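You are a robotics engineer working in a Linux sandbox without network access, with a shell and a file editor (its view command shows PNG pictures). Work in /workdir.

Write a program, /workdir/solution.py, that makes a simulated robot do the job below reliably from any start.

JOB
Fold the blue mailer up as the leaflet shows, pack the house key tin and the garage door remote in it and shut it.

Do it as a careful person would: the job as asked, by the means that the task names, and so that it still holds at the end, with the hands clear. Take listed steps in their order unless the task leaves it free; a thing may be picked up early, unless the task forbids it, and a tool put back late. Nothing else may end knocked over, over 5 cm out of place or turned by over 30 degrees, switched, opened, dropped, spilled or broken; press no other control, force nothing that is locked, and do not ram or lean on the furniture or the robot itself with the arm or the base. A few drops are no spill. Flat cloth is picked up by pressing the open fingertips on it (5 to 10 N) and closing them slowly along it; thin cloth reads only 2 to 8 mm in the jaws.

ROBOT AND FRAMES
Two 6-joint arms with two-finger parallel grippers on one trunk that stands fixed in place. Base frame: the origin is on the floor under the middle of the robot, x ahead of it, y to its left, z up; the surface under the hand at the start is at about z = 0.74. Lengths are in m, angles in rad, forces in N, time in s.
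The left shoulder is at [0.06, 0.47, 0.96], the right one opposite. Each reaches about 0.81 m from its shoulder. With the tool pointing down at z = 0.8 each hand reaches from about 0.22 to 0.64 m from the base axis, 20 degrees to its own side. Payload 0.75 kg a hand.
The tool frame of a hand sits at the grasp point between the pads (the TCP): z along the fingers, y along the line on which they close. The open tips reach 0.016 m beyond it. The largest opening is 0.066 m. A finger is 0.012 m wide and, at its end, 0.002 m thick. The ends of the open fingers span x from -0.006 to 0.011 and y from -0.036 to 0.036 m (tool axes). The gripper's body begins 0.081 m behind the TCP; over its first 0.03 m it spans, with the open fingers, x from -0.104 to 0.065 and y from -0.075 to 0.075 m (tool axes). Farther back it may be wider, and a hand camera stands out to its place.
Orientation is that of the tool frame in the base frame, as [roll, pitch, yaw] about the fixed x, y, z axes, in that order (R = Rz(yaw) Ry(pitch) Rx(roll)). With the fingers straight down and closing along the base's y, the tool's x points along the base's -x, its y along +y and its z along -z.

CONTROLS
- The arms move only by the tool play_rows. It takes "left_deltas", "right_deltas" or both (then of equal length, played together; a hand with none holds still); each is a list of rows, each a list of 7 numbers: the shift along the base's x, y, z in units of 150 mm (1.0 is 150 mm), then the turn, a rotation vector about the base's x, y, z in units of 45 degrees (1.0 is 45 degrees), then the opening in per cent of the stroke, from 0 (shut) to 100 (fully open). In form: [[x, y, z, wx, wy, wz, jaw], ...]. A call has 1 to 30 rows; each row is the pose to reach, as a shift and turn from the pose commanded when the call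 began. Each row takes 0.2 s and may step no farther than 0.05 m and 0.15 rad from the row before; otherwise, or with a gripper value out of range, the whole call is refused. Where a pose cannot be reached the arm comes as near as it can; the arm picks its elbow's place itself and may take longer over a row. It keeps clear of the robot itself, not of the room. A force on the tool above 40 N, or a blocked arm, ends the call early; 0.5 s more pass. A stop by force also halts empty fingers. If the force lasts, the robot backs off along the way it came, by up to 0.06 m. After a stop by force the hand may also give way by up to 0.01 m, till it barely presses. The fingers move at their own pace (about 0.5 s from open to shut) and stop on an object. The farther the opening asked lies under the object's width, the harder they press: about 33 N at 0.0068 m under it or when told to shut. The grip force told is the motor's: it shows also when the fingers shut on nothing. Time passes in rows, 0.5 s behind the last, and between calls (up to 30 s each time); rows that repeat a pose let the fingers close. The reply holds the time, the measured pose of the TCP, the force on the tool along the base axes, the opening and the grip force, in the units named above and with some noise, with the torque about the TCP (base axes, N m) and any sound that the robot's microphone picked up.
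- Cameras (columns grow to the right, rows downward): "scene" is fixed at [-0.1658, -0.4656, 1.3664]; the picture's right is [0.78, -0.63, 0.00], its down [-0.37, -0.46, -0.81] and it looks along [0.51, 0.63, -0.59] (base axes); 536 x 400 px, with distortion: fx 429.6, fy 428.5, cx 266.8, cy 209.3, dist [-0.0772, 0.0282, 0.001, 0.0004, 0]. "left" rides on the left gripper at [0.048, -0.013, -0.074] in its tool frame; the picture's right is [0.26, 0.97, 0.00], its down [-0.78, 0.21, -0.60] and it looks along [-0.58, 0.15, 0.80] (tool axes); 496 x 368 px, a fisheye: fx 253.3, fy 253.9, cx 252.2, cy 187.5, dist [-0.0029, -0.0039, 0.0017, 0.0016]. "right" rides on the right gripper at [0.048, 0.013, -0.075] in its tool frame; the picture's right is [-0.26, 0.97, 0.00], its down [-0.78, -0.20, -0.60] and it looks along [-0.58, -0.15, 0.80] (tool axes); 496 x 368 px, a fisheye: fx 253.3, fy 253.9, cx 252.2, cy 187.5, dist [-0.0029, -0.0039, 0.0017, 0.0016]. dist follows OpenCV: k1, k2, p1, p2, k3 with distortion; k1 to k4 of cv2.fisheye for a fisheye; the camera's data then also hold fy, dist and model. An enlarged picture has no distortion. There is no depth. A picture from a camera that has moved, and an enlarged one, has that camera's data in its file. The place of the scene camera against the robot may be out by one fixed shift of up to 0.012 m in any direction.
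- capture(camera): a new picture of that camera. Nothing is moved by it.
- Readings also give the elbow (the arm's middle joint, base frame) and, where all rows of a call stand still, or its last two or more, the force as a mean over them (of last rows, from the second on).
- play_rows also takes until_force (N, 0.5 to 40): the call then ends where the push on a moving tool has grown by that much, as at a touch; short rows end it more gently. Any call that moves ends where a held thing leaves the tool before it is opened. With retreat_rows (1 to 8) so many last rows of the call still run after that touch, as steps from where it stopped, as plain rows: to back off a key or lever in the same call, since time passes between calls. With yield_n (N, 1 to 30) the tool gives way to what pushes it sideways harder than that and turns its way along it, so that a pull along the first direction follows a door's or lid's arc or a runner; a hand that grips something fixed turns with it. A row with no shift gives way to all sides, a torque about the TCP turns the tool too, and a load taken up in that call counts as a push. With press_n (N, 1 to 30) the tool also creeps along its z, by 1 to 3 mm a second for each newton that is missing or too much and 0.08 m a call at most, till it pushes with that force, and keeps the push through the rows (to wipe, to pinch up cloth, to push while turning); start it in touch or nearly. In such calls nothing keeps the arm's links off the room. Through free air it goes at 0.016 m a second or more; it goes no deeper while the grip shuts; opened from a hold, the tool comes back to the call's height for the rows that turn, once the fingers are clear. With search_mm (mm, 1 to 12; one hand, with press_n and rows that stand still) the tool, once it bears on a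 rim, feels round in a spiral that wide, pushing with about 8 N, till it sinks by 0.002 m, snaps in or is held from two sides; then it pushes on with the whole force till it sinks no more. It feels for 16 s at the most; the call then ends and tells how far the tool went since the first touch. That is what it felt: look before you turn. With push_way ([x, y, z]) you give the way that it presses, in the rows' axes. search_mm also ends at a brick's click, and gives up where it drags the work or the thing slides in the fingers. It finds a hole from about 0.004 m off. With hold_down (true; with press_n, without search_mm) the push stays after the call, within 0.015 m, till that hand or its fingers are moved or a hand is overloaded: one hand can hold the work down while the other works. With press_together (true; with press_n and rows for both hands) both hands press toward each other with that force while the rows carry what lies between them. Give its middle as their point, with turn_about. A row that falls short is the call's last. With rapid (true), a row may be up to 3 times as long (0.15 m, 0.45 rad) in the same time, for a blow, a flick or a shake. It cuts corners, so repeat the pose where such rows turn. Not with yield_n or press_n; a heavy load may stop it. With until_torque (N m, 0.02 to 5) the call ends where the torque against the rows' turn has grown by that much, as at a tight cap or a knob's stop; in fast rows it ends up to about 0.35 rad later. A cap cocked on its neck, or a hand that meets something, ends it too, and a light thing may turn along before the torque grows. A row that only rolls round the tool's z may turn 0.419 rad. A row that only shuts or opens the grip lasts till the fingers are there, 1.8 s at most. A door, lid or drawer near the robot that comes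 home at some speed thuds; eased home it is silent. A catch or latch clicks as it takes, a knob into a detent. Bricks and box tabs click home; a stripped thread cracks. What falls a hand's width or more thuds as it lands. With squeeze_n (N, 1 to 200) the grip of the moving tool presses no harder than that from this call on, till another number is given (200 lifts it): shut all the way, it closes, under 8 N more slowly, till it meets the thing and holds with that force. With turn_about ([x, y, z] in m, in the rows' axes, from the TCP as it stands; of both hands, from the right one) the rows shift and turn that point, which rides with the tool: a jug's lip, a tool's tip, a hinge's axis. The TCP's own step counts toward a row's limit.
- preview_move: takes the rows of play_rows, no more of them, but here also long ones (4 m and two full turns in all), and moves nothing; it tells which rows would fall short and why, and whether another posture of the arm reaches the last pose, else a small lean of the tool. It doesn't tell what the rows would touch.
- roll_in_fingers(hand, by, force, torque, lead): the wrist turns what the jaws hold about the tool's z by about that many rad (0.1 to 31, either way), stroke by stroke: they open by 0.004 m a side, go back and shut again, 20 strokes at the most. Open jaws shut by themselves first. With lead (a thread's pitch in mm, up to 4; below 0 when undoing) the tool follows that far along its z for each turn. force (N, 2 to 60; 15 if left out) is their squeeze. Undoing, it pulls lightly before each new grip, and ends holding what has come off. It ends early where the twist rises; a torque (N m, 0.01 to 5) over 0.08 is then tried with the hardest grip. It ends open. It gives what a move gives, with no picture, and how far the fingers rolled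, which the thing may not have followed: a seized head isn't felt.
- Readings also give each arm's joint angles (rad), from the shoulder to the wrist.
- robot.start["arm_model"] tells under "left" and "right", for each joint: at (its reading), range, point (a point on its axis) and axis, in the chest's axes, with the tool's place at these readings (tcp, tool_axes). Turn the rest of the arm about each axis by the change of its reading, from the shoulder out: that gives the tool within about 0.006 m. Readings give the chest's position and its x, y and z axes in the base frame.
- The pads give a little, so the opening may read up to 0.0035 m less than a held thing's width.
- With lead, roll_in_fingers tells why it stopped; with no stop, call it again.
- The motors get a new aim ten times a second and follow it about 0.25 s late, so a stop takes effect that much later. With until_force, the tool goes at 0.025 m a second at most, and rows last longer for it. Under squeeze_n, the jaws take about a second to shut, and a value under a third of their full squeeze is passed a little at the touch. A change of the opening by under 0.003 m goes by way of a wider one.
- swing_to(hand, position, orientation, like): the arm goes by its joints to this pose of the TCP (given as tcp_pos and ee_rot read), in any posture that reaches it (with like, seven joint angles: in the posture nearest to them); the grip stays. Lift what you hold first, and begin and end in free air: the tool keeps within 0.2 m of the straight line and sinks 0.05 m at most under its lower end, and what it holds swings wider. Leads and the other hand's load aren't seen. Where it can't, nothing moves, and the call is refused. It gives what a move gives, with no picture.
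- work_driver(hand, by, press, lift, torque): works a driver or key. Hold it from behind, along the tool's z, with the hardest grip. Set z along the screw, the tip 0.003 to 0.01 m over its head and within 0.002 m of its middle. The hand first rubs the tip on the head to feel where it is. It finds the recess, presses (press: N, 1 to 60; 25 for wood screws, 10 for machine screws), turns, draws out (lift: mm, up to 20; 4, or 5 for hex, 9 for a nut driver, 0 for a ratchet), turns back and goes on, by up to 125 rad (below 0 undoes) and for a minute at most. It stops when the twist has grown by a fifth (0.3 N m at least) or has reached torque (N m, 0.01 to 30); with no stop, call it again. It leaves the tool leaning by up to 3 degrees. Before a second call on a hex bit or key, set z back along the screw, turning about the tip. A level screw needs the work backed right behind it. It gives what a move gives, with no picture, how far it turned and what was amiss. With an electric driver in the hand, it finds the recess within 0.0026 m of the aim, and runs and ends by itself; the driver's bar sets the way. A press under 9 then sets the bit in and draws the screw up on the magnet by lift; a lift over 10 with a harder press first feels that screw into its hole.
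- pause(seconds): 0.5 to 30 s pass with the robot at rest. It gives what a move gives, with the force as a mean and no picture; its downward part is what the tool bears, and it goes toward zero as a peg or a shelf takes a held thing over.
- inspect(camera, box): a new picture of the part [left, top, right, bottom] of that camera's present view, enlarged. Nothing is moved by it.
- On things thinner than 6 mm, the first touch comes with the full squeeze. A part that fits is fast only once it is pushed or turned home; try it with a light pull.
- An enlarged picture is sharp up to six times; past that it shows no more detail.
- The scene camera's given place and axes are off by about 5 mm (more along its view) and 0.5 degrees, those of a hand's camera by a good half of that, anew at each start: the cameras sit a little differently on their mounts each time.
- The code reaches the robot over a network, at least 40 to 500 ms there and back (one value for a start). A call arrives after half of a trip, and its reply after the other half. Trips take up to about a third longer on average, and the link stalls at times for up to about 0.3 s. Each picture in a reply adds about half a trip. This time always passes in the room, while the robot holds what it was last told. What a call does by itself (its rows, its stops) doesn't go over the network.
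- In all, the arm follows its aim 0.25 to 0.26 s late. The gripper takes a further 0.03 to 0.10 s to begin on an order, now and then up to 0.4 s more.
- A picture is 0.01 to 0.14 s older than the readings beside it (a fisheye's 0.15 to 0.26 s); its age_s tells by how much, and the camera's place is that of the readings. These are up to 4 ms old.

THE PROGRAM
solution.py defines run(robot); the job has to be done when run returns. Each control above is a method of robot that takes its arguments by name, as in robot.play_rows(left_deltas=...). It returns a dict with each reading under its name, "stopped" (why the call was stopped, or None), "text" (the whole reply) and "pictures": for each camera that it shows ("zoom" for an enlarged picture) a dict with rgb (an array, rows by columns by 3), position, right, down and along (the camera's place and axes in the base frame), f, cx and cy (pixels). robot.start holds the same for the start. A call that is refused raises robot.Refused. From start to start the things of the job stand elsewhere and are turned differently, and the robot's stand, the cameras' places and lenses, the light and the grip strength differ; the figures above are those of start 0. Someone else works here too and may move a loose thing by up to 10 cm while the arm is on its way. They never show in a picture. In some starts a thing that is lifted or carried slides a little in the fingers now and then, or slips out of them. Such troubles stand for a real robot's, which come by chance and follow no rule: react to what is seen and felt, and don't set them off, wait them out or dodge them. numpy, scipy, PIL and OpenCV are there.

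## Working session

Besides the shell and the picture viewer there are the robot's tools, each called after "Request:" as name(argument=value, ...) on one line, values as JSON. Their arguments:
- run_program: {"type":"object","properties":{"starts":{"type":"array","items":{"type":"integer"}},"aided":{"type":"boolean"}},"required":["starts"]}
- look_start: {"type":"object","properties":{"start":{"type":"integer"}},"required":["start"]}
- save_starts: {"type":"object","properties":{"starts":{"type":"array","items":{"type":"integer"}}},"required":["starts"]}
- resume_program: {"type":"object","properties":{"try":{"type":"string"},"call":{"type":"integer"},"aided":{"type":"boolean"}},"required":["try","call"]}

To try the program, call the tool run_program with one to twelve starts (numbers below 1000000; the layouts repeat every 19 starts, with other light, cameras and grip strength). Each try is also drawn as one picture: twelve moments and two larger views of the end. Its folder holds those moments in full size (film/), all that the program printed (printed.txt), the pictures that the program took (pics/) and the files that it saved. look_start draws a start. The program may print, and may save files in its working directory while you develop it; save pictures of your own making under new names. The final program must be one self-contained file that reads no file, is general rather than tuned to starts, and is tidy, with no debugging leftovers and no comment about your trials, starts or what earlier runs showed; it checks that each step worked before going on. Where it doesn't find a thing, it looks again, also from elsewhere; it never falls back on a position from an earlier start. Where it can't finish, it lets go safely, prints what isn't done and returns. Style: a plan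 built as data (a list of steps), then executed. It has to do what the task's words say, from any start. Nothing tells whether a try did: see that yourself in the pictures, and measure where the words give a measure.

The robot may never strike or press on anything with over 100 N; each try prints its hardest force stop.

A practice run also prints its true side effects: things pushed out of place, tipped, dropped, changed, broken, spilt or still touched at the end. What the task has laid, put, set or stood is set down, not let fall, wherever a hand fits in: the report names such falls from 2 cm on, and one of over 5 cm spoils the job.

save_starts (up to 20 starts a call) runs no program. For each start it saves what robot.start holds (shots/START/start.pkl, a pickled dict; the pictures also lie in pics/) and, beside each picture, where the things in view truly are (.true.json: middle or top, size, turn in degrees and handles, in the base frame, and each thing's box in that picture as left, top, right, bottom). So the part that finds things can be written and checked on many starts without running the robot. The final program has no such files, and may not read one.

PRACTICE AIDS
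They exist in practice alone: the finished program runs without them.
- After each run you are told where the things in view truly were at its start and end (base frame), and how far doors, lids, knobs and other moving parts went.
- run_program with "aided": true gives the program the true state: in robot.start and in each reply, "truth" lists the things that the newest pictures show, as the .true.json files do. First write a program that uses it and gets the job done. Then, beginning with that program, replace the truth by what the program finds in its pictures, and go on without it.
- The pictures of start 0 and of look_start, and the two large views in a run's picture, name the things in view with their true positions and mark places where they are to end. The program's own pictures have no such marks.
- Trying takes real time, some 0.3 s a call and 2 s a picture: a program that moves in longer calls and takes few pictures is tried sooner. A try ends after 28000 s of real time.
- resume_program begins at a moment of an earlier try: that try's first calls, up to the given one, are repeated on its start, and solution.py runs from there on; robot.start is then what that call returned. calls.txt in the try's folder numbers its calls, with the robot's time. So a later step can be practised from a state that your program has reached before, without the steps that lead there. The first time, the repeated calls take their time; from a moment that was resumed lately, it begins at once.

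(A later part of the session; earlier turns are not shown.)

```bash
cd /workdir; sed -n 420,782p src/d_job.py
```

```text
            face = min(az, az + 180, key=lambda a: abs(wrap(a - np.degrees(np.arctan2(home[1], home[0])))))
            self.swing({hand: [(middle + UP * 60, tool(face), WIDE)]}, WORLD, wait=4)
            before, (middle, az) = middle, self.see_thing(hand, name, middle, 120) or self.search(name)
            if np.linalg.norm(middle - before) > 15:
                continue
            face += wrap(2 * (az - face)) / 2
            spot = self.frame.local(middle * (1, 1, 0))
            self.move(hand, (spot + UP * 30, self.frame.R.T @ tool(face)), free=True, wait=4)
            if (close := self.see_thing(hand, name, middle, 12)) and np.linalg.norm(close[0] - middle) < 6:
                break
            self.rise([hand], 50)
        else:
            raise Trouble("the %s does not stay in sight" % name)
        self.move(hand, (spot + UP * 5,), step=10)
        self.jaws(hand, 0, wait=4)
        self.check_held(name)
        self.load = name, middle[:2], face
        self.rise([hand], 135)
        self.check_held(name)

    def check_held(self, name):
        require(-5 < self.arms[self.fetcher[name]].gap - SIZES[name][1] < 3, "the %s is not between the fingers" % name)

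    def in_hand(self, name):
        """The middle of the held thing's underside, in the tool's axes from the fingertips."""
        hand = self.fetcher[name]
        self.pause(0.5)
        self.check_held(name)
        view, (tip, R) = self.picture(hand), self.arms[hand].tip()
        score, p, axes = max((fit_thing(view, name, tip + R @ vec(x, 0, -9), R @ spin((1, 0, 0), 180) @ rz(yaw),
                                        (6, 2, 4), (2, 8, 2)) for yaw in (0, 180) for x in (-16, -8, 0, 8, 16)),
                             key=lambda match: match[0])
        return (p - axes[:, 2] * THICK - tip) @ R * (1, 0, 1) if score > 0.7 else vec(0, 0, 5)

    def clear_away(self, name, spots):
        """Moves a thing to the spot on its side if the blank lies near it or will come near it."""
        middle, _ = self.search(name)
        places = [self.frame, FLAT_PLACE, BACK_PLACE, *SIDE_PLACE.values()]
        rims = [place.world(self.frame.carried((p, np.eye(3)), FLAT_PLACE, k)[0] if k else p)
                for place in places for k in ((0, 0.3, 0.6) if place is self.frame else (0,)) for p in RIM[::6]]
        if np.linalg.norm((np.array(rims) - middle)[:, :2], axis=1).min() > 65:
            return
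        self.pick(name)
        hand = self.fetcher[name]
        self.put_down(name, spots[hand], 180 - 10 * SIDE[hand])

    def put_down(self, name, spot, face):
        hand, self.load = self.fetcher[name], None
        self.swing({hand: [(vec(*spot, 130), tool(face), 0)]}, WORLD)
        p = self.frame.local(vec(*spot, self.in_hand(name)[2]))
        self.move(hand, (p + UP * 25,), free=True)
        self.move(hand, (p,), step=8)
        self.jaws(hand, WIDE)
        self.rise([hand], 150)

    def settle(self):
        """Has the mailer stand free at the place for packing and shutting."""
        self.let_go()
        self.look_round(folds={"front": (86, 1), "lid": (self.state["lid"], 6)})
        if not self.frame.near(LID_PLACE, 22, 8):
            self.hold("right", LID_PLACE)
            self.let_go()
            self.look_round()

    def lies_inside(self, name, floor):
        """Whether the thing is seen on the pile in the tray, clear of where the flap and the wings will go."""
        for hand in (self.fetcher[name], OTHER[self.fetcher[name]]):
            if found := self.see_thing(hand, name, self.frame.world((0, 0, floor + THICK)), 40):
                half = abs(rz(found[1] - self.frame.yaw)[:2, :2]) @ SIZES[name] / 2
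                u, v, _ = self.frame.local(found[0])
                self.pile = np.clip((u, v), (-2, -10), (6, 10))
                return u - half[0] > -38 and abs(v) + half[1] < 57

    def pack(self, name, floor):
        """Sets the thing down crosswise in the middle of the tray, on what lies there up to the height `floor`."""
        self.settle()
        if self.lies_inside(name, floor):
            return
        self.aside(OTHER[self.fetcher[name]])
        self.pick(name)
        hand = self.fetcher[name]
        R = tool(90 * SIDE[hand])
        self.swing({hand: [(vec(0, 20 * SIDE[hand], 120), R, 0)]})
        offset, frame = R @ self.in_hand(name), self.frame
        self.look()
        if self.frame.near(frame, 6, 4):
            self.believe(dict(x=frame.origin[0], y=frame.origin[1], yaw=frame.yaw))
        at = lambda z: (vec(*self.pile, z) - offset, R)
        self.move(hand, at(70), free=True)
        self.move(hand, at(70), free=True)
        self.check_held(name)
        self.move(hand, at(np.clip(17 + offset[2], floor + 3, floor + 7)), step=8)   # keeps the fingers off the walls
        self.load = None
        self.jaws(hand, self.arms[hand].gap + 4, wait=4)
        self.move(hand, (self.planned(hand) + UP * 25,), step=6)
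        self.move(hand, at(110), step=12, free=True)
        self.look_round()
        require(self.lies_inside(name, floor), "the %s does not lie in the mailer" % name)

    def slope(self):
        return self.state["back"] + self.state["lid"]

    def see_lid(self, slope, spread, target, **others):
        """A look with the right hand, the lid expected at `slope`."""
        folds = {name.replace("_", " "): angle for name, angle in others.items()}
        self.look(["right"], target, {"lid": (slope - self.state["back"], spread), **folds}, ["right"])

    def find_lid(self):
        """Measures the lid, its wings and its flap after they have been let go and have sprung back."""
        self.see_lid(self.slope() - 28, 25, (20, 0, 70), flap=(min(self.state["flap"], 50), 15),
                     **{side + "_wing": (min(self.state[side + " wing"], 100), 20) for side in HANDS})

    def raise_lid(self):
        """The left hand takes the lid by its left wing and stands it up."""
        self.settle()
        self.look_round(target=(80, 0, 60), folds={"back": (85, 4), "lid": (self.slope() - 85, 8)})
        first = self.state["left wing"]
        wing = lambda back, slope, angle: folded("left wing", edge_grip(157, 100, -90, -1),
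                                                 {"back": back, "lid": slope - back, "left wing": angle})
        back, slope = self.state["back"], self.slope()
        p, R = wing(back, slope, first)[0], wing(back, slope, 28)[1]
        self.swing({"left": [(*backed((p, R), 60), 50)]})
        self.move("left", backed((p, R), 40), free=True)
        self.move("left", (p,), step=10)
        self.move("left", (*wing(back, slope, 20), 0), step=4)
        self.pinch("left", "left wing")
        ease = lambda angle: np.interp(angle, EASE[0], EASE[1])   # keeps the wrist within its range
        self.move("left", *[wing(back, angle, ease(angle)) for angle in (*np.linspace(slope, PREBEND, 8)[1:], UPRIGHT)],
                  step=8, turn=4)
        self.see_lid(UPRIGHT, 8, (46, -30, 90), left_wing=(ease(UPRIGHT), 4))

    def wing_sweep(self, hand, angle):
        """One finger is behind the lid, the other sweeps the wing round."""
        radius, a = np.interp(angle, (90, 130), (34, 39)), np.radians(angle)
        height = radius * np.sin(a)
        gap = 46 if angle < 100 else height + 8
        p = vec(163, SIDE[hand] * (72 + radius * np.cos(a)), CARD / 2 + height - gap / 2)
        return *folded("lid", (p, WING_AXES[hand]), self.state), gap

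    def turn_wing(self, hand):
        """Pinches the wing's end and turns it far enough for a finger to get behind it."""
        s, name = SIDE[hand], hand + " wing"
        end = lambda angle: folded(name, edge_grip(162, 102 * s, -153 * s, -s), {**self.state, name: angle})
        first = self.state[name]
        self.swing({hand: [(*backed(end(first), 60), 30)]})
        self.move(hand, backed(end(first), 35), free=True)
        self.move(hand, end(first), step=10)
        self.pinch(hand, name)
        self.move(hand, *map(end, np.linspace(first, 120, 9)[1:]), step=8, turn=6)
        self.move(hand, *map(end, (100, 80, 60)), step=12, turn=8)
        self.jaws(hand, 30)
        self.move(hand, backed(end(60), 45), free=True)
        self.state[name] = 60

    def clamp_wing(self, hand, gap):
        """Clamps the wing over the lid, from where it will spring back to about square. This holds the lid."""
        s, name = SIDE[hand], hand + " wing"
        way = [self.wing_sweep(hand, angle) for angle in np.linspace(self.state[name] - 15, 132, 7)]
        p, R, wide = way[0]
        if hand == "left":
            self.flip(True)
            self.swing({hand: [(vec(0, 200, 190), R, wide)]})
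        self.swing({hand: [(p + vec(0, 30 * s, 0) - R[:, 2] * 30, R, wide)]})
        self.move(hand, (p + vec(0, 15 * s, 0),), free=True)
        self.steer(hand, OTHER[hand], way, step=6)
        grip = lambda u: on_panel("lid", u, 47 * s, self.state, max(CARD, gap / 2))
        if gap and hand == "left":   # tilted, so that the gripper will stay clear of the table
            R = folded("lid", (p, spin((1, 0, 0), -6) @ WING_AXES[hand]), self.state)[1]
        self.move(hand, (grip(168), R, gap), step=4, wait=3)
        require(self.arms[hand].gap > 2 and abs(self.at(hand) - grip(168))[1] < 7, "the %s is not clamped" % name)
        self.state[name] = 156 if gap else 172
        self.move(hand, (grip(162),), step=4)
        self.lid_held |= hand == "left"

    def retake_lid(self):
        """The left hand clamps a lid that was let go, while the right one keeps the mailer from sliding off."""
        stop = on_panel("lid", 160, -75, self.state, 7), tool(180, (90, 60))
        self.swing({"right": [(*backed(stop, 60), 0)]})
        self.move("right", backed(stop, 25), free=True)
        self.move("right", stop, step=8)
        self.clamp_wing("left", 0)
        self.move("right", backed(stop, 60), free=True)

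    def fold_wings(self):
        """Each hand in turn holds the lid while the other folds its wing."""
        if self.slope() > 50:
            self.find_lid()
        if self.state["left wing"] > 40:
            self.retake_lid()
        else:
            self.raise_lid()
        if self.state["right wing"] < 50:
            self.turn_wing("right")
            self.see_lid(self.slope(), 5, (46, -30, 90), right_wing=(55, 15))
            require(self.state["right wing"] > 45, "the right wing has not turned")
        self.state["right wing"] = 60
        self.clamp_wing("right", WING_GAP)
        if not self.lid_held:
            self.jaws("left", 30)
            self.move("left", backed(self.pose("left"), 45), free=True)
            self.state["left wing"] = 5
            self.turn_wing("left")
            self.clamp_wing("left", WING_GAP)
        way = [self.wing_sweep("right", angle) for angle in (130, 110, 90, 70)]
        self.move("right", *way, (way[-1][0] + vec(0, -25, 25),), step=10, free=True)
        self.see_lid(self.slope(), 5, (46, -30, 90), back=(self.state["back"], 5), right_wing=(95, 15))
        require(self.state["right wing"] > 82, "the right wing has not stayed in")

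    def lid_way(self, inward=0):
        """The way of the left hand that holds the lid: its pose for a slope, bearing `down` on the box."""
        (p, R), back = unfolded("lid", self.planned_pose("left"), self.state), self.state["back"]
        return lambda slope, down=0: folded("lid", (p + vec(-inward, 0, down), spin((1, 0, 0), -down) @ R),
                                            {"back": back, "lid": slope - back})

    def flap_is_in(self, slope, flap, viewpoint):
        """Unless it is behind the front wall, the flap stands out of the mailer's outline."""
        self.state["back"] = 90
        self.swing({"right": [(*viewpoint, WIDE)]})
        wrong = self.look(cameras=["right"], folds={"lid": (slope - 90, 8), "flap": (flap, 2)},
                          instead={"lid": (55, 20), "flap": (45, 20)})
        return wrong < 0.1 and self.slope() > 146 and self.state["flap"] > 84

    def bring_lid_over(self, back, lift):
        holding = self.lid_way(INWARD * (self.arms["left"].jaw > 0))
        self.move("left", *[holding(slope, -lift) for slope in np.linspace(self.slope(), 134, 6)], step=8, turn=4)
        self.look(cameras=["right"], folds={"back": (back, 1), "lid": (134 - back, 6),
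                                            "flap": (min(self.state["flap"], 55), 3 + 3 * lift)})

    def push_flap_in(self):
        """The right hand folds the flap as far as the wings let it, and keeps it there while the lid comes down."""
        holding, back, first, start = self.lid_way(), self.state["back"], self.slope(), self.state["flap"]

        def on_flap(slope, flap, radius, off=0):
            p = on_panel("flap", 194.4 + radius, 36, {"back": back, "lid": slope - back, "flap": flap}, -off - 7)
            return p, tool(180, (0, np.interp(flap, (0, 110), (0, 22))), (90, 12))

        p, R = on_flap(first, start, 40, 14)
        self.swing({"right": [(p + UP * 30, R, 0)]})
        self.move("right", (p,), free=True)
        lead = self.steer("right", "left", [on_flap(first + 1, flap, np.interp(flap, (40, 134), (40, 32)))
                                            for flap in (10, 32, 54, 76, 96, 115, 134) if flap > start], step=6)
        self.together([{"left": holding(slope, down), "right": (p + lead, R)}
                       for slope, flap, radius, down in ((143, 133, 31, 1), (150, 130, 27, 2), (158, 125, 22, 4))
                       for p, R in [on_flap(slope, flap, radius)]], step=4, turn=2)
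        p = on_flap(158, 100, 20)[0]
        self.move("right", (p,), (p + vec(-15, -10, 65),), step=10, free=True)

    def tuck(self):
        """The left hand brings the lid over, and the right steers the flap in behind the front wall."""
        if not self.lid_held:
            self.find_lid()
            self.retake_lid()
        for back, lift in ((max(self.state["back"], 87), 0), (90, 4), (90, 4)):
            self.bring_lid_over(back, lift)
            self.push_flap_in()
            if self.flap_is_in(158, 103, HIGH_VIEW) and front_edge_shows(self.seen["right"], self.frame):
                return
            self.jaws("left", 0)
        raise Trouble("the flap has not gone in")

    def is_shut(self):
        return self.flap_is_in(168, 90, LOW_VIEW) and self.slope() > SHUT

    def shut(self):
        """The right hand takes the lid over from the left and presses it home."""
        if not self.lid_held and not self.flap_is_in(170, 95, LOW_VIEW):
            self.tuck()
        R, on_lid = tool(180, (90, 12)), lambda off: on_panel("lid", 176, -8, self.state, -off)
        self.swing({"right": [(on_lid(0) + UP * 45, R, 0)]})
        self.move("right", (on_lid(0) + UP * 15,), free=True)
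        if self.lid_held and self.arms["left"].jaw:
            self.move("right", (on_lid(0),), step=4, wait=1)
        else:
            self.press(["right"], 4, rows=10, hold_down=True)
        if self.lid_held:
            self.lid_held = False
            (p, R), up = self.pose("left"), on_lid(1) - on_lid(0)
            self.move("left", (p + up * 3, R, max(16, self.arms["left"].jaw + 4)), wait=2)
            self.move("left", (p + up * 3 - R[:, 2] * 60,), (p + up * 50 - R[:, 2] * 100,), step=8, free=True)
            self.state["left wing"] = 98
        self.press(["right"], 9, rows=22, hold_down=True)
        self.pause(5)
        self.rise(["right"], 70)
        require(self.is_shut(), "the lid does not stay shut")

    def square_up(self):
        """With one finger pressed on the lid, the other draws in the front wall, which the flap has splayed."""
        if self.slope() <= SHUT:
            self.shut()
        R = tool(-90, (0, 20))
        spread = lambda z, jaw: (astride(vec(-6, -25, z), R, heading(180), jaw), R, jaw)
        self.swing({"right": [spread(120, WIDE)]})
        self.move("right", spread(95, WIDE), free=True)
        self.move("right", spread(65, WIDE), step=8)
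        self.press(["right"], 6)
        z = (self.at("right") - spread(0, WIDE)[0])[2]
        self.move("right", *[spread(z, jaw) for jaw in (58, 52, 46, 40, 34)], step=5, wait=4, press_n=6, push_way=DOWN)
        self.move("right", spread(z, 56), spread(z + 60, 56), step=8, free=True)
        self.pause(10)
        require(self.is_shut(), "the lid has come open again")

    def park(self):
        for hand, s in SIDE.items():
            with suppress(Trouble, self.robot.Refused):
                self.move(hand, (self.planned(hand) + vec(0, 50 * s, 50),), free=True)

    def withdraw(self):
        """Puts back what is carried, opens both hands and takes them clear."""
        self.lid_held = False
        with suppress(Trouble, self.robot.Refused):
            if self.load:
                hand = self.fetcher[self.load[0]]
                self.rise([hand], max(0, 130 - self.at(hand)[2]))
                self.put_down(*self.load)
        with suppress(Trouble, self.robot.Refused):
            self.let_go()
        for hand, arm in self.arms.items():
            with suppress(Trouble, self.robot.Refused):
                if self.at(hand)[2] < 150:
                    self.jaws(hand, min(WIDE, arm.gap + 20))
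                    self.move(hand, backed(self.pose(hand), 60), free=True)
                    self.rise([hand], 50)
        with suppress(Trouble, self.robot.Refused):
            self.flip(False)


# ---------------------------------------------------------------- the plan

PLAN = [
    ("find the blank", Job.survey),
    ("clear the tin out of the way", Job.clear_away, TIN, {"left": (420, 420), "right": (490, -305)}),
    ("clear the remote out of the way", Job.clear_away, REMOTE, {"left": (310, 440), "right": (380, -305)}),
    ("fold the front wall up", Job.fold_front),
    ("fold the back wall up", Job.fold_back),
    ("fold the left back ear in", Job.fold_ear, "left", "back"),
    ("fold the left front ear in", Job.fold_ear, "left", "front"),
    ("fold the right back ear in", Job.fold_ear, "right", "back"),
    ("fold the right front ear in", Job.fold_ear, "right", "front"),
    ("fold the right side", Job.fold_side, "right"),
    ("fold the left side", Job.fold_side, "left"),
    ("pack the tin", Job.pack, TIN, CARD),
    ("pack the remote", Job.pack, REMOTE, CARD + THICK),
    ("fold the wings in", Job.fold_wings),
    ("tuck the flap in", Job.tuck),
    ("shut the lid", Job.shut),
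    ("square the front wall", Job.square_up),
]


def run(robot):
    job = Job(robot)
    for index, (title, step, *arguments) in enumerate(PLAN):
        for _ in range(TRIES):
            try:
                step(job, *arguments)
                break
            except (Trouble, ValueError, robot.Refused) as trouble:
                print("Could not %s: %s" % (title, trouble))
                job.withdraw()
        else:
            print("Not done:", "; ".join(entry[0] for entry in PLAN[index:]))
            break
    job.park()
```

```bash
cd /workdir; cat src/b_arm.py; cat dev/over.py; cat dev/var.py
```

```text
# ---------------------------------------------------------------- the arms

JOINTS = [0, 1, 3, 4, 5, 6]
PLAY = np.radians([0.27, 1.1, 0.5, 0.4, 0.35, 0.3])   # how far friction keeps each joint behind its aim
TIP = 16.0
WIDE = 66.0
DOWN = [0, 0, -1]
FLIP = np.radians([[15, -5, 122, -90, bend, 48] for bend in (22, -22)])   # the left wrist, either side of straight


def camera_pose(picture):
    axes = np.array([picture[key] for key in ("right", "down", "along")]).T
    return np.array(picture["position"]) * 1000 - TABLE, Rotation.from_matrix(axes).as_matrix()


class Arm:
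    """One arm: q is read, `plan` is where it should be, `aim` is what it was told, `bias` the encoders' error."""

    def __init__(self, name, start):
        model, chest = start["arm_model"][name], np.array(start["chest position"])
        self.name = name
        self.rest = np.array(model["at"])[JOINTS]
        self.limits = np.array(model["range"])[JOINTS]
        self.points = (np.array(model["point"])[JOINTS] + chest) * 1000 - TABLE
        self.axes = np.array([a / np.linalg.norm(a) for a in np.array(model["axis"])[JOINTS]])
        self.tcp = (np.array(model["tcp"]) + chest) * 1000 - TABLE
        self.tool = Rotation.from_matrix(np.array(model["tool_axes"]).T).as_matrix()
        self.bias, self.mount = np.zeros(6), np.zeros(6)
        self.flipped = False
        self.read(start)
        (p, R), (eye, axes) = self.pose, camera_pose(start["pictures"][name])
        self.seat = R.T @ (eye - p), R.T @ axes
        self.plan, self.aim, self.jaw = self.q.copy(), self.q.copy(), min(WIDE, self.gap)

    def read(self, reply):
        get = lambda key: np.array(reply[self.name + "_" + key])
        self.pose = get("tcp_pos") * 1000 - TABLE, Rotation.from_euler("xyz", get("ee_rot")).as_matrix()
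        self.q = self.inverse(*self.pose, get("joint angles")[JOINTS])
        self.gap = get("finger_gap") * 1000

    def chain(self, q):
        R, t, axes, points = np.eye(3), np.zeros(3), [], []
        for axis, point, turn in zip(self.axes, self.points, q - self.rest):
            axes.append(R @ axis)
            points.append(R @ point + t)
            E = rodrigues(axis * turn)
            t, R = t + R @ (point - E @ point), R @ E
        return R @ self.tcp + t, R @ self.tool, np.array(axes), np.array(points)

    def forward(self, q):
        return self.chain(q)[:2]

    def inverse(self, p, R, seed):
        q = np.array(seed, float)
        for _ in range(60):
            at, turn, axes, points = self.chain(q)
            J = np.r_[np.cross(axes, at - points).T / 1000, axes.T]
            error = np.r_[(p - at) / 1000, rotvec(R @ turn.T)]
            step = np.linalg.solve(J.T @ J + 1e-5 * np.eye(6), J.T @ error)
            q += step / max(1, abs(step).max() / 0.3)
            if abs(step).max() < 1e-5:
                break
        return q

    def tip(self, q=None):
        """The true place of the middle between the fingertips, and the tool's true axes."""
        p, R = self.forward((self.q if q is None else q) + self.bias)
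        return p + R[:, 2] * TIP, R

    def solve(self, p, R, seed=None):
        """Joint readings for a tip pose: near `seed`, or else in the usual posture."""
        if seed is not None:
            q = self.inverse(p - R[:, 2] * TIP, R, seed + self.bias)
        else:
            way = p - R[:, 2] * 200 - self.points[0]
            waist = np.arctan2(way[1], way[0]) * self.axes[0, 2]
            q = self.inverse(p - R[:, 2] * TIP, R, vec(waist, 0.6, 1.3, 0, 0.9, 0))
            if (q[4] < 0) != self.flipped:
                q[3:] = q[3] + np.pi, -q[4], q[5] + np.pi
            q = (q + np.pi) % (2 * np.pi) - np.pi
        q = q - self.bias
        if np.linalg.norm(self.tip(q)[0] - p) > 0.5 or (q < self.limits[:, 0] + 0.02).any() \
                or (q > self.limits[:, 1] - 0.02).any():
            raise Trouble("the %s hand cannot reach %s (joints %s)" % (self.name, p.round(), np.degrees(q).round()))
        return q

    def reaches(self, p, R):
        with suppress(Trouble):
            return self.solve(p, R)[2] > 0.1

    def row(self, origin, aim):
        p, R = self.forward(aim)
        row = [*(p - origin[0]) / 150, *rotvec(R @ origin[1].T) / (np.pi / 4), min(100, self.jaw / WIDE * 100)]
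        return [float(x) for x in row]

    def halt(self):
        self.plan, self.aim = self.q.copy(), self.q.copy()

    def line(self, frame, waypoints, step, turn, start=None):
        """Rows (joints, opening) along straight lines through (tip, axes, opening); None keeps a value."""
        (q, jaw), rows = start or (self.plan, self.jaw), []
        p, R = self.tip(q)
        for waypoint in waypoints:
            to, axes, opening = (*waypoint, None, None)[:3]
            p1 = p if to is None else frame.world(to)
            R1 = R if axes is None else frame.R @ axes
            jaw1 = jaw if opening is None else opening
            w = rotvec(R1 @ R.T)
            n = max(1, int(np.ceil(max(np.linalg.norm(p1 - p) / step, np.degrees(np.linalg.norm(w)) / turn))))
            for k in np.arange(1, n + 1) / n:
                q = self.solve(p + (p1 - p) * k, rodrigues(w * k) @ R, q)
                rows.append((q, jaw + (jaw1 - jaw) * k))
            p, R, jaw = p1, R1, jaw1
        return rows

    def swing(self, start, goal, jaw):
        """Rows that go by the joints from `start` to `goal`."""
        for n in range(1, 200):
            path = [start + (goal - start) * k / n for k in range(n + 1)]
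            poses = [self.forward(q) for q in path]
            if all(np.linalg.norm(b[0] - a[0]) < 32 and np.linalg.norm(rotvec(b[1] @ a[1].T)) < 0.11
                   for a, b in zip(poses, poses[1:])):
                return [(q, jaw) for q in path[1:]]


class Hands:
    """Moves both arms, leading each joint by its play."""

    def __init__(self, robot):
        self.robot = robot
        self.arms = {hand: Arm(hand, robot.start) for hand in HANDS}
        self.frame = WORLD
        self.clicked = False

    def take(self, reply):
        self.clicked |= "click" in reply["text"]
        for arm in self.arms.values():
            arm.read(reply)
        return reply

    def play(self, paths, wait=0, free=False, lead=6, **options):
        """Plays rows for one or both arms. After a `free` move the arms are taken to be where they were planned."""
        count = max(len(rows) for rows in paths.values()) + wait
        first = 0
        while first < count:
            deltas = {}
            for hand, rows in paths.items():
                arm = self.arms[hand]
                origin = arm.forward(arm.aim)
                deltas[hand + "_deltas"] = []
                for k in range(first, min(count, first + 24)):
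                    q, arm.jaw = rows[min(k, len(rows) - 1)]
                    shift = np.clip((q - arm.plan) * lead, -0.7 * PLAY, 0.7 * PLAY)
                    arm.aim = q + np.clip(arm.aim - arm.plan + shift, -PLAY, PLAY)
                    arm.plan = q
                    deltas[hand + "_deltas"].append(arm.row(origin, arm.aim))
            reply = self.take(self.robot.play_rows(**deltas, **options))
            if not reply["stopped"]:
                first += 24
                continue
            for hand in paths:
                self.arms[hand].halt()
            if "left the tool" not in reply["stopped"]:
                raise Trouble(reply["stopped"])
            off = lambda k: sum(abs(rows[min(k, len(rows) - 1)][0] - self.arms[hand].q).max()
                                for hand, rows in paths.items())
            first = min(range(first + 1, first + 25), key=off)
        if free:
            for hand in paths:
                arm = self.arms[hand]
                arm.aim, arm.plan = arm.aim + arm.q - arm.plan, arm.q.copy()

    def go(self, ways, step=20, turn=5, **options):
        """ways: {hand: waypoints in the mailer's frame}"""
        self.play({hand: self.arms[hand].line(self.frame, w, step, turn) for hand, w in ways.items()}, **options)

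    def move(self, hand, *waypoints, **options):
        self.go({hand: waypoints}, **options)

    def steer(self, hand, holder, waypoints, **options):
        """Passes the waypoints against the card's spring: what the tip falls short of one is added to the next."""
        rest, lead = self.at(holder), np.zeros(3)
        for p, *others in waypoints:
            self.move(hand, (p + lead, *others), **options)
            lead = np.clip(lead + p + self.at(holder) - rest - self.at(hand), -14, 14)
        return lead

    def together(self, stops, step, turn):
        """Both hands pass each stop, {hand: waypoint}, at the same moment."""
        paths = {hand: [] for hand in stops[0]}
        for stop in stops:
            fine = {hand: self.arms[hand].line(self.frame, [w], step / 3, turn / 3, *paths[hand][-1:])
                    for hand, w in stop.items()}
            count = -(-max(len(rows) for rows in fine.values()) // 3)
            for hand, rows in fine.items():
                paths[hand] += [rows[-(-k * len(rows) // count) - 1] for k in range(1, count + 1)]
        self.play(paths)

    def swing(self, poses, frame=None, **options):
        """poses: {hand: tip poses (tip, axes, opening) in free air, taken in turn}"""
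        frame = frame or self.frame
        paths = {}
        for hand, stops in poses.items():
            arm, rows = self.arms[hand], []
            for p, R, jaw in stops:
                rows += arm.swing(rows[-1][0] if rows else arm.plan, arm.solve(frame.world(p), frame.R @ R), jaw)
            paths[hand] = rows
        self.play(paths, free=True, **options)

    def take_up_play(self, hand, way, count):
        """Slowly leads the joints for a move along `way`, without moving yet."""
        arm = self.arms[hand]
        p, R = arm.tip(arm.plan)
        ahead = arm.solve(p + self.frame.R @ way, R, arm.plan)
        lead = np.clip(arm.aim - arm.plan + 6 * (ahead - arm.plan), -PLAY, PLAY)
        aims = np.linspace(arm.aim, arm.plan + lead, count + 1)[1:]
        origin = arm.forward(arm.aim)
        reply = self.take(self.robot.play_rows(**{hand + "_deltas": [arm.row(origin, aim) for aim in aims]}))
        arm.aim = aims[-1]
        if reply["stopped"]:
            arm.halt()
            raise Trouble(reply["stopped"])

    def press(self, hands, force, rows=7, **options):
        self.go({hand: [(None,)] for hand in hands}, wait=rows, press_n=force, push_way=DOWN, free=True, **options)

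    def jaws(self, hand, opening, wait=2):
        self.move(hand, (None, None, opening), wait=wait)

    def flip(self, flipped):
        """Takes the left wrist over to the given one of its two postures, high over the table."""
        arm = self.arms["left"]
        if arm.flipped != flipped:
            start, goal = FLIP if flipped else FLIP[::-1]
            self.play({"left": arm.swing(arm.plan, start, arm.jaw)}, free=True)
            p, R = arm.forward(goal)
            self.take(self.robot.swing_to(hand="left", position=((p + TABLE) / 1000).tolist(),
                                          orientation=Rotation.from_matrix(R).as_euler("xyz").tolist(),
                                          like=np.insert(goal, 2, 0).tolist()))
            arm.flipped, arm.aim, arm.plan = flipped, goal.copy(), arm.q.copy()

    def at(self, hand):
        return self.frame.local(self.arms[hand].tip()[0])

    def planned_pose(self, hand):
        p, R = self.arms[hand].tip(self.arms[hand].plan)
        return self.frame.local(p), self.frame.R.T @ R

    def planned(self, hand):
        return self.planned_pose(hand)[0]

    def pose(self, hand):
        return self.at(hand), self.frame.R.T @ self.arms[hand].tip()[1]

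    def pause(self, seconds):
        self.take(self.robot.pause(seconds=seconds))



# ---------------------------------------------------------------- development overlay
import re,pickle,json,sys,glob,copy,traceback
np.set_printoptions(precision=0,suppress=True,linewidth=200)
def tname(n): return n[12:].replace(' wall top',' top').replace(' wall','').replace('lid wing','wing').replace('tuck ','')
def short(n): return ''.join(w[0] for w in n.split()).upper() if ' ' in n else n
def caller():
    f=sys._getframe(2)
    while f.f_code.co_name in ('look','look_round','play','go','move','swing','together','jaws','press','take','pause','rise','touch_down','steer','see_lid','flap_is_in'): f=f.f_back
    return f.f_code.co_name
class Spy:
    def __init__(s,r): s.r=r; s.n=0; s.start=r.start; s.Refused=r.Refused; s.truth={}; s.t=0
    def __getattr__(s,k):
        def call(**a):
            s.n+=1; s.last=k; r=getattr(s.r,k)(**a); s.t=r.get('t',s.t)
            for t in r.get('truth') or []: s.truth[t['name']]=t
            for w in ('click','thud','crack'):
                if w in r.get('text',''): LOG('   sound #%d %s'%(s.n,w))
            if r.get('stopped'): LOG('   stop #%d %s'%(s.n,r['stopped'][:110]))
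            return r
        return call
class Stop(Exception): pass
def LOG(*a): print(*a,file=open('dev.txt','a'))
class Dev(Job):
    def lag(s,h): return s.at(h)-s.planned(h)
    gauge=np.zeros(3); k=0; dry=False
    def take(s,r):
        Job.take(s,r)
        if not s.dry: open('log.txt','a').write(json.dumps(dict(n=s.robot.n,by=caller(),**{h:dict(at=list(s.at(h).round(1)),lag=list(s.lag(h).round(1)),F=list((s.frame.R.T@np.array(r[h+'_ft_force'])).round()),gap=round(a.gap,1),grip=r.get(h+'_finger_force'),q=list(np.degrees(a.q).round(1))) for h,a in s.arms.items()}),default=float)+'\n')
        if not s.dry and caller() in EACH and s.robot.last=='play_rows': s.zoom(caller(),110)
        return r
    def true(s):
        T={tname(n):t['now'] for n,t in s.robot.truth.items() if 'now' in t and 'mailer' in n}; t=s.robot.truth.get('blue mailer')
        if t: T.update(x=t['centre'][0]*1000+s.gauge[0],y=t['centre'][1]*1000+s.gauge[1],yaw=wrap(t['yaw']+90)+s.gauge[2],tilt=t['tilt'])
        return T
    def picture(s,hand):
        v=Job.picture(s,hand); s.views=getattr(s,'views',[])[-3:]+[v]; return v
    def keep(s,tag,views,**more):
        s.k+=1; pickle.dump(dict(views=[(v.arm.name,v.q,v.lens) for v in views],cal={h:(a.bias,a.mount) for h,a in s.arms.items()},truth=s.true(),things=dict(s.robot.truth),**more),open('v%03d_%s.pkl'%(s.k,tag),'wb'))
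    def look(s,movers=(),target=(0,0,30),folds=None,cameras=HANDS,tilted=False,instead=None):
        s.who=caller(); s.robot.truth={}
        if s.dry:
            s.seen=dict(left=0,right=0)
            s.state.update({n:a for n,(a,_) in (folds or {}).items()},z=12*tilted,roll=0,pitch=0)
            if movers: s.swing({h:[s.outlook(h,target)] for h in movers},WORLD)
            return 0
        return Job.look(s,movers,target,folds,cameras,tilted,instead)
    def survey(s):
        if s.dry: s.aside(*HANDS); return s.believe(dict(zip(('x','y','yaw'),s.robot.r.place)))
        Job.survey(s); T=s.true()
        if 'x' in T: s.gauge=np.array([s.state[k]-T[k] for k in ('x','y','yaw')])
        LOG('gauge',s.gauge,*[np.degrees(a.bias) for a in s.arms.values()])
    def see_thing(s,hand,name,middle,reach):
        if s.dry and 20<reach<50: s.flipflop=getattr(s,'flipflop',0)+1; return (s.frame.world((2,0,19)),s.frame.yaw+90) if s.flipflop%3==0 else None
        if s.dry: return (vec(443,358,16),157) if name==TIN else (vec(381,-262,16),-5)
        s.robot.truth={}; r=Job.see_thing(s,hand,name,middle,reach); t=s.robot.truth.get(name); s.keep('thing',s.views[-1:],name=name,middle=middle,reach=reach)
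        LOG('#%d v%d'%(s.robot.n,s.k),name[:5],r and (s.frame.local(r[0])[:2] if 20<reach<50 else r[0][:2]),r and t and ('err',r[0][:2]-np.array(t['centre'][:2])*1000-s.gauge[:2],round(wrap(np.degrees(0)+r[1]-t['yaw'])),'tilt',t['tilt'])); return r
    def in_hand(s,name):
        if s.dry: return vec(0,0,5)
        s.robot.truth={}; r=Job.in_hand(s,name); t=s.robot.truth.get(name); s.keep('held',s.views[-1:],name=name); tip,R=s.arms[s.fetcher[name]].tip()
        LOG('#%d v%d held'%(s.robot.n,s.k),r,t and ('true',(np.array(t['centre'])*1000-TABLE+s.gauge*(1,1,0)-tip)@R+(0,0,8),t['tilt'])); return r
    def zoom(s,tag,rad=150):
        if s.dry or not ZOOM: return
        c=s.robot.start['pictures']['scene']; P=(s.frame.world((20,0,50))+TABLE)/1000-c['position']; d=P@np.array([c['right'],c['down'],c['along']]).T
        uv=d[:2]/d[2]*c['f']+(c['cx'],c['cy']); k=c['f']*rad/1000/np.linalg.norm(P); s.robot.truth={}
        r=s.robot.inspect(camera='scene',box=[int(x) for x in (max(0,uv[0]-k*1.33),max(0,uv[1]-k),min(536,uv[0]+k*1.33),min(400,uv[1]+k))])
        cv2.imwrite('z%03d_%s.png'%(s.robot.n,tag),r['pictures']['zoom']['rgb'][...,::-1]); T=s.true()
        new={k:v for k,v in T.items() if k in PANELS and abs(v-getattr(s,'told',{}).get(k,0))>2.5}; s.told={**getattr(s,'told',{}),**new}
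        if new or not tag in EACH: LOG('#%d TRUE %s'%(s.robot.n,tag),' '.join('%s=%.0f'%(short(k),v) for k,v in sorted(new.items())))
_fit=fit_mailer
def fit_mailer(views,expected,spreads):
    st=_fit(views,expected,spreads); s=JOB; T=s.true(); s.keep(s.who,views,expected=dict(expected),spreads=spreads,state=st)
    big=lambda k:k in T and abs(st[k]-T[k])>(3 if k in ('x','y') else 1.5 if k=='yaw' else 5)
    LOG('#%d v%d %s m%.2f'%(s.robot.n,s.k,s.who,misfit(views,st)),' '.join('%s%.0f'%(short(k)+'=' if k not in ('x','y','yaw') else '',st[k])+('(%.0f)'%T[k] if big(k) else '') for k in spreads if spreads[k]>=5 or big(k) and abs(st[k]-T[k])>8))
    return st
_ear,_edge=ear_angle,front_edge_shows
def ear_angle(view,state,name):
    if JOB.dry: return state[name]
    a=_ear(view,state,name); LOG('   ear',a,'true %.0f'%JOB.true().get(name,0)); return a
def front_edge_shows(view,frame):
    if JOB.dry: return True
    a=_edge(view,frame); LOG('   edge shows',a); return a
import os
VAR=int((re.findall(r'start(\d+)',os.getcwd()) or [0])[-1])
ENDS=(4,5,7,8,9,10,13,14,15,16); ONCE=(); EACH=(); ZOOM=True; RESUME=None; STOP=99
_run=run
def wrapped(i,step):
    def f(job,*a):
        if not job.dry:
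            job.pause(0.5); job.at_step=i
            pickle.dump((job.robot.n,job.robot.start,{k:v for k,v in job.__dict__.items() if k not in ('robot','arms','views','frame','seen')},{h:x.__dict__ for h,x in job.arms.items()}),open('s%02d.pkl'%i,'wb'))
            LOG('== %d %s #%d t%.0f'%(i,step.__name__,job.robot.n,job.robot.t))
        else: print('==',i,step.__name__)
        try: getattr(job,step.__name__)(*a)
        except Exception as e:
            LOG('!!',repr(e)[:160],[(x.name,x.lineno) for x in traceback.extract_tb(e.__traceback__)][1:4]); job.zoom('fail%d'%i)
            if i in ONCE and not job.dry: job.withdraw(); raise Stop()
            raise
        if i in ENDS: job.zoom('end%d'%i)
    return f
def run(robot):
    global JOB,Job_,PLAN
    spy=Spy(robot); first=0; dry=type(robot).__name__=='Mock'
    if RESUME and not dry:
        first=RESUME[1]; spy.n,spy.start,d,arms=pickle.load(open(glob.glob('/workdir/runs/%s/s%02d.pkl'%RESUME)[0],'rb'))
    JOB=Dev(spy); JOB.dry=dry
    if dry: robot.dry=JOB; JOB.dry_setup=robot.setup(JOB,globals())
    elif RESUME:
        JOB.__dict__.update(d); JOB.believe({})
        for h,a in JOB.arms.items(): a.__dict__.update(arms[h])
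    PLAN=[(t,wrapped(i,f),*a) for i,(t,f,*a) in enumerate(PLAN)][first:STOP]
    _run.__globals__['make_job']=lambda r:JOB
    src=_run.__code__.replace(co_names=tuple('make_job' if n=='Job' else n for n in _run.__code__.co_names))
    try: type(_run)(src,globals())(spy)
    except Stop: pass
    if not dry: print('t',spy.t)
EACH=('clamp_wing','bring_lid_over','push_flap_in','shut')
ENDS=(13,14,15,16)
PREBEND,UPRIGHT,INWARD={0:(108,84,6),1:(116,94,6),2:(116,94,2),3:(108,84,11)}[{74:0,44:0,81:0,70:1,63:1,82:1,75:2,68:2,69:3,83:3,84:2}.get(VAR,int(os.environ.get('V',0)))]
if VAR in(74,70,75): EACH+=('seat',)
if VAR==76:
    PREBEND,UPRIGHT,WING_GAP=82,82,0; EASE=(0,1),(20,20); EACH=('clamp_wing','turn_wing'); FIRST=[1,1]
    def _steer(s,hand,holder,way,**o):
        if s.at_step==13 and FIRST[0]: FIRST[0]=0; return s.move(hand,*way,**o)
        return Job.steer(s,hand,holder,way,**o)
    def _see(s,slope,spread,target,**o):
        if o.get('right_wing')==(55,15) and FIRST[1]: FIRST[1]=0; return
        return Job.see_lid(s,slope,spread,target,**o)
    Dev.steer,Dev.see_lid=_steer,_see
    _caller=caller
    def caller():
        f=sys._getframe(2)
        while f.f_code.co_name in ('look','look_round','play','go','move','swing','together','jaws','press','take','pause','rise','touch_down','steer','see_lid','flap_is_in','_steer','_see'): f=f.f_back
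        return f.f_code.co_name
ONCE=(14,15)
```

```bash
cd /workdir; diff src_073/d_job.py src_074/d_job.py; echo ------; diff src_074/d_job.py src_075/d_job.py
```

```text
8a9,10
> # Views for finding the things: x, distance to the hand's own side.
> SEARCH = [(360, 330), (300, 230), (440, 230), (440, 430), (280, 430), (360, 90)]
17d18
< FETCHER = {TIN: "left", REMOTE: "right"}
33a35
>         self.fetcher = {TIN: "left", REMOTE: "right"}   # the hand that looks for each thing first
60c62,63
<             expected = {**self.state, **{name: angle for name, (angle, _) in case.items()}, "z": 0, "roll": 0, "pitch": 0}
---
>             expected = {**self.state, **{name: angle for name, (angle, _) in case.items()},
>                         "z": 0, "roll": 0, "pitch": 0}
106,112c109,118
<         hand = FETCHER[name]
<         s = SIDE[hand]
<         for x, y in ((360, 330), (300, 230), (440, 230), (440, 430), (280, 430), (360, 90)):
<             p = vec(x, s * y if s > 0 else -0.8 * y, 230)
<             self.swing({hand: [(p, tool(s * 165, (-s * 15, 0)), WIDE)]}, WORLD, wait=4)
<             if found := self.see_thing(hand, name, vec(p[0] + 50, p[1], THICK), 190):
<                 return found
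---
>         """Looks for the thing from one place after another. The hand that sees it will fetch it."""
>         for hand in (self.fetcher[name], OTHER[self.fetcher[name]]):
>             s = SIDE[hand]
>             for x, y in SEARCH:
>                 p = vec(x, y if s > 0 else -0.8 * y, 230)
>                 self.swing({hand: [(p, tool(s * 165), WIDE)]}, WORLD, wait=4)
>                 if found := self.see_thing(hand, name, vec(p[0] + 50, p[1], THICK), 190):
>                     self.fetcher[name] = hand
>                     return found
>             self.aside(hand)
139c145,146
<                 if all(self.arms[hand].reaches(self.frame.world(spot + UP * z), self.frame.R @ tool(180)) for z in (0, 90)):
---
>                 if all(self.arms[hand].reaches(self.frame.world(spot + UP * z), self.frame.R @ tool(180))
>                        for z in (0, 90)):
146c153
<             ways = {hand: [self.frame.carried(self.pose(hand), goal, k) for k in (0.25, 0.5, 0.75, 1)] for hand in spots}
---
>             ways = {hand: [self.frame.carried(self.pose(hand), goal, k / 4) for k in range(1, 5)] for hand in spots}
158c165
<         pad = lambda hand, v, z: between(vec(-84, SIDE[hand] * (v + 3.2), z), axes[hand], way[hand], WIDE)
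---
>         pad = lambda hand, v, z: astride(vec(-84, SIDE[hand] * (v + 3.2), z), axes[hand], way[hand], WIDE)
196c203
<         under = lambda u, z, lean: (between(vec(u, 45 * s, z), axes(lean), forward, WIDE), axes(lean), WIDE)
---
>         under = lambda u, z, lean: (astride(vec(u, 45 * s, z), axes(lean), forward, WIDE), axes(lean), WIDE)
202c209
<             return between(tip, R, forward, jaw), R, jaw
---
>             return astride(tip, R, forward, jaw), R, jaw
286,288c293,296
<         self.together([{"right": front(roll * tilt), "left": corner(back, slope, roll * tilt)} for back, slope, roll in (
<             (15, 25, 0.8), (30, 42, 0.4), (45, 50, 0.1), (60, 52, 0), (75, 52, 0), (90, 52, 0), (105, 52, 0),
<             (120, 50, 0), (135, 49, 0), (150, 48, 0)) if back > first[0] + 8], step=8, turn=4)
---
>         stages = ((15, 25, 0.8), (30, 42, 0.4), (45, 50, 0.1), (60, 52, 0), (75, 52, 0), (90, 52, 0), (105, 52, 0),
>                   (120, 50, 0), (135, 49, 0), (150, 48, 0))
>         self.together([{"right": front(roll * tilt), "left": corner(back, slope, roll * tilt)}
>                        for back, slope, roll in stages if back > first[0] + 8], step=8, turn=4)
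309c317
<             v = 113 - back * np.interp(angle, (100, 150), (0, 7))
---
>             v = 113 + back * np.interp(angle, (60, 105, 135, 150), (0, 2, 2, -6))
311c319
<             high = back * np.interp(angle, (40, 120), (0, 10))
---
>             high = np.interp(angle, (40, 120), (0, 10)) if back else 4
314c322
<             return between(vec(p[0], p[1], 14 + high), R, heading(0), jaw), R, jaw
---
>             return astride(vec(p[0], p[1], 14 + high), R, heading(0), jaw), R, jaw
328c336,337
<         self.look_round(target=(0, 50 * s, 25), folds={name: (least + 14, 4), "back": (self.state["back"], 3 + 3 * back)})
---
>         self.look_round(target=(0, 50 * s, 25),
>                         folds={name: (least + 14, 4), "back": (self.state["back"], 3 + 3 * back)})
336c345
<         return between(on_panel(hand + " inner", 17, s * (204 - lap), creases, -off), R, vec(0, s, 0), jaw), R, jaw
---
>         return astride(on_panel(hand + " inner", 17, s * (204 - lap), creases, -off), R, vec(0, s, 0), jaw), R, jaw
405d413
<         hand, width = FETCHER[name], SIZES[name][1]
407a416
>             hand = self.fetcher[name]
424c433
<         require(-5 < self.arms[hand].gap - width < 3, "the %s is not between the fingers" % name)
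---
>         self.check_held(name)
426a436,439
>         self.check_held(name)
> 
>     def check_held(self, name):
>         require(-5 < self.arms[self.fetcher[name]].gap - SIZES[name][1] < 3, "the %s is not between the fingers" % name)
430c443
<         hand = FETCHER[name]
---
>         hand = self.fetcher[name]
432c445
<         require(self.arms[hand].gap > SIZES[name][1] - 5, "the %s has slipped out" % name)
---
>         self.check_held(name)
439,440c452,453
<     def clear_away(self, name, spot):
<         """Moves a thing to `spot` if the blank lies near it or will come near it."""
---
>     def clear_away(self, name, spots):
>         """Moves a thing to the spot on its side if the blank lies near it or will come near it."""
448c461,462
<         self.put_down(name, spot, 180 - 10 * SIDE[FETCHER[name]])
---
>         hand = self.fetcher[name]
>         self.put_down(name, spots[hand], 180 - 10 * SIDE[hand])
451c465
<         hand, self.load = FETCHER[name], None
---
>         hand, self.load = self.fetcher[name], None
470c484
<         for hand in (FETCHER[name], OTHER[FETCHER[name]]):
---
>         for hand in (self.fetcher[name], OTHER[self.fetcher[name]]):
479d492
<         hand = FETCHER[name]
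483c496
<         self.aside(OTHER[hand])
---
>         self.aside(OTHER[self.fetcher[name]])
484a498
>         hand = self.fetcher[name]
494,495c508,509
<         require(self.arms[hand].gap > SIZES[name][1] - 5, "the %s has slipped out" % name)
<         self.move(hand, at(np.clip(17 + offset[2], floor + 3, floor + 7)), step=8)   # lower, the fingers splay the walls
---
>         self.check_held(name)
>         self.move(hand, at(np.clip(17 + offset[2], floor + 3, floor + 7)), step=8)   # keeps the fingers off the walls
535c549
<         radius, a = np.interp(angle, (90, 130), (36, 32)), np.radians(angle)
---
>         radius, a = np.interp(angle, (90, 130), (34, 39)), np.radians(angle)
537c551
<         gap = 48 if angle < 100 else height + 8
---
>         gap = 46 if angle < 100 else height + 8
557c571
<         """Clamps the wing flat on the lid, so that it will spring back to just over a right angle; this holds the lid."""
---
>         """Clamps the wing flat on the lid, from where it will spring back to about square. This holds the lid."""
559c573
<         way = [self.wing_sweep(hand, angle) for angle in np.linspace(self.state[name] - 15, 150, 8)]
---
>         way = [self.wing_sweep(hand, angle) for angle in np.linspace(self.state[name] - 15, 132, 8)]
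599c613
<         way = [self.wing_sweep("right", angle) for angle in (150, 130, 110, 90, 70)]
---
>         way = [self.wing_sweep("right", angle) for angle in (130, 110, 90, 70)]
682c696
<         spread = lambda z, jaw: (between(vec(-6, -25, z), R, heading(180), jaw), R, jaw)
---
>         spread = lambda z, jaw: (astride(vec(-6, -25, z), R, heading(180), jaw), R, jaw)
703c717,718
<                 self.rise([FETCHER[self.load[0]]], max(0, 130 - self.at(FETCHER[self.load[0]])[2]))
---
>                 hand = self.fetcher[self.load[0]]
>                 self.rise([hand], max(0, 130 - self.at(hand)[2]))
721,722c736,737
<     ("clear the tin out of the way", Job.clear_away, TIN, (420, 420)),
<     ("clear the remote out of the way", Job.clear_away, REMOTE, (380, -305)),
---
>     ("clear the tin out of the way", Job.clear_away, TIN, {"left": (420, 420), "right": (490, -305)}),
>     ("clear the remote out of the way", Job.clear_away, REMOTE, {"left": (310, 440), "right": (380, -305)}),
------
17a18,19
> EASE = (30, 116), (20, -14)
> PREBEND, UPRIGHT, INWARD, WING_GAP = 108, 84, 6, 15.5
398c400
<         for _ in range(3):
---
>         for rocked_before in range(3):
401c403
<             if self.clicked:
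---
>             if self.clicked and rocked_before:
528c530
<                      **{side + "_wing": (min(self.state[side + " wing"], 103), 12) for side in HANDS})
---
>                      **{side + "_wing": (min(self.state[side + " wing"], 100), 20) for side in HANDS})
544,545c546,549
<         self.move("left", *[wing(back, angle, 20) for angle in np.linspace(slope, 82, 6)[1:]], step=8, turn=4)
<         self.see_lid(82, 8, (46, -30, 90), left_wing=(20, 4))
---
>         ease = lambda angle: np.interp(angle, EASE[0], EASE[1])   # keeps the wrist within its range
>         self.move("left", *[wing(back, angle, ease(angle)) for angle in (*np.linspace(slope, PREBEND, 8)[1:], UPRIGHT)],
>                   step=8, turn=4)
>         self.see_lid(UPRIGHT, 8, (46, -30, 90), left_wing=(ease(UPRIGHT), 4))
570,571c574,575
<     def clamp_wing(self, hand):
<         """Clamps the wing flat on the lid, from where it will spring back to about square. This holds the lid."""
---
>     def clamp_wing(self, hand, gap):
>         """Clamps the wing over the lid, from where it will spring back to about square. This holds the lid."""
573,574c577,578
<         way = [self.wing_sweep(hand, angle) for angle in np.linspace(self.state[name] - 15, 132, 8)]
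<         p, R, gap = way[0]
---
>         way = [self.wing_sweep(hand, angle) for angle in np.linspace(self.state[name] - 15, 132, 7)]
>         p, R, wide = way[0]
577,578c581,582
<             self.swing({hand: [(vec(0, 200, 190), R, gap)]})
<         self.swing({hand: [(p + vec(0, 30 * s, 0) - R[:, 2] * 30, R, gap)]})
---
>             self.swing({hand: [(vec(0, 200, 190), R, wide)]})
>         self.swing({hand: [(p + vec(0, 30 * s, 0) - R[:, 2] * 30, R, wide)]})
580,584c584,591
<         self.move(hand, *way, step=6)
<         self.move(hand, (on_panel("lid", 168, 47 * s, self.state, CARD), R, 0), step=4, wait=3)
<         self.state[name] = 172
<         require(3.5 < self.arms[hand].gap < 9, "the %s is not clamped on the lid" % name)
<         self.move(hand, (on_panel("lid", 162, 47 * s, self.state, CARD),), step=4)
---
>         self.steer(hand, OTHER[hand], way, step=6)
>         grip = lambda u: on_panel("lid", u, 47 * s, self.state, max(CARD, gap / 2))
>         if gap and hand == "left":   # tilted, so that the gripper will stay clear of the table
>             R = folded("lid", (p, spin((1, 0, 0), -6) @ WING_AXES[hand]), self.state)[1]
>         self.move(hand, (grip(168), R, gap), step=4, wait=3)
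>         require(self.arms[hand].gap > 2 and abs(self.at(hand) - grip(168))[1] < 7, "the %s is not clamped" % name)
>         self.state[name] = 156 if gap else 172
>         self.move(hand, (grip(162),), step=4)
593c600
<         self.clamp_wing("left")
---
>         self.clamp_wing("left", 0)
604c611
<         if self.state["right wing"] < 40:
---
>         if self.state["right wing"] < 50:
606c613,616
<         self.clamp_wing("right")
---
>             self.see_lid(self.slope(), 5, (46, -30, 90), right_wing=(55, 15))
>             require(self.state["right wing"] > 45, "the right wing has not turned")
>         self.state["right wing"] = 60
>         self.clamp_wing("right", WING_GAP)
610c620
<             self.state["left wing"] = 10
---
>             self.state["left wing"] = 5
612c622
<             self.clamp_wing("left")
---
>             self.clamp_wing("left", WING_GAP)
615c625
<         self.see_lid(self.slope(), 5, (46, -30, 90), back=(self.state["back"], 5), right_wing=(101, 15))
---
>         self.see_lid(self.slope(), 5, (46, -30, 90), back=(self.state["back"], 5), right_wing=(95, 15))
618c628
<     def lid_way(self):
---
>     def lid_way(self, inward=0):
621c631
<         return lambda slope, down=0: folded("lid", (p + UP * down, spin((1, 0, 0), -down) @ R),
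---
>         return lambda slope, down=0: folded("lid", (p + vec(-inward, 0, down), spin((1, 0, 0), -down) @ R),
633,634c643,644
<         holding = self.lid_way()
<         self.move("left", *[holding(slope, -lift) for slope in np.linspace(self.slope(), 134, 6)[1:]], step=8, turn=4)
---
>         holding = self.lid_way(INWARD * (self.arms["left"].jaw > 0))
>         self.move("left", *[holding(slope, -lift) for slope in np.linspace(self.slope(), 134, 6)], step=8, turn=4)
643c653
<             p = on_panel("flap", 194.4 + radius, 32, {"back": back, "lid": slope - back, "flap": flap}, -off - 7)
---
>             p = on_panel("flap", 194.4 + radius, 36, {"back": back, "lid": slope - back, "flap": flap}, -off - 7)
666a677
>             self.jaws("left", 0)
679c690,693
<         self.press(["right"], 4, rows=10, hold_down=True)
---
>         if self.lid_held and self.arms["left"].jaw:
>             self.move("right", (on_lid(0),), step=4, wait=1)
>         else:
>             self.press(["right"], 4, rows=10, hold_down=True)
683c697
<             self.move("left", (p + up * 3, R, 16), wait=2)
---
>             self.move("left", (p + up * 3, R, max(16, self.arms["left"].jaw + 4)), wait=2)
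685c699
<             self.state["left wing"] = 103
---
>             self.state["left wing"] = 98
```

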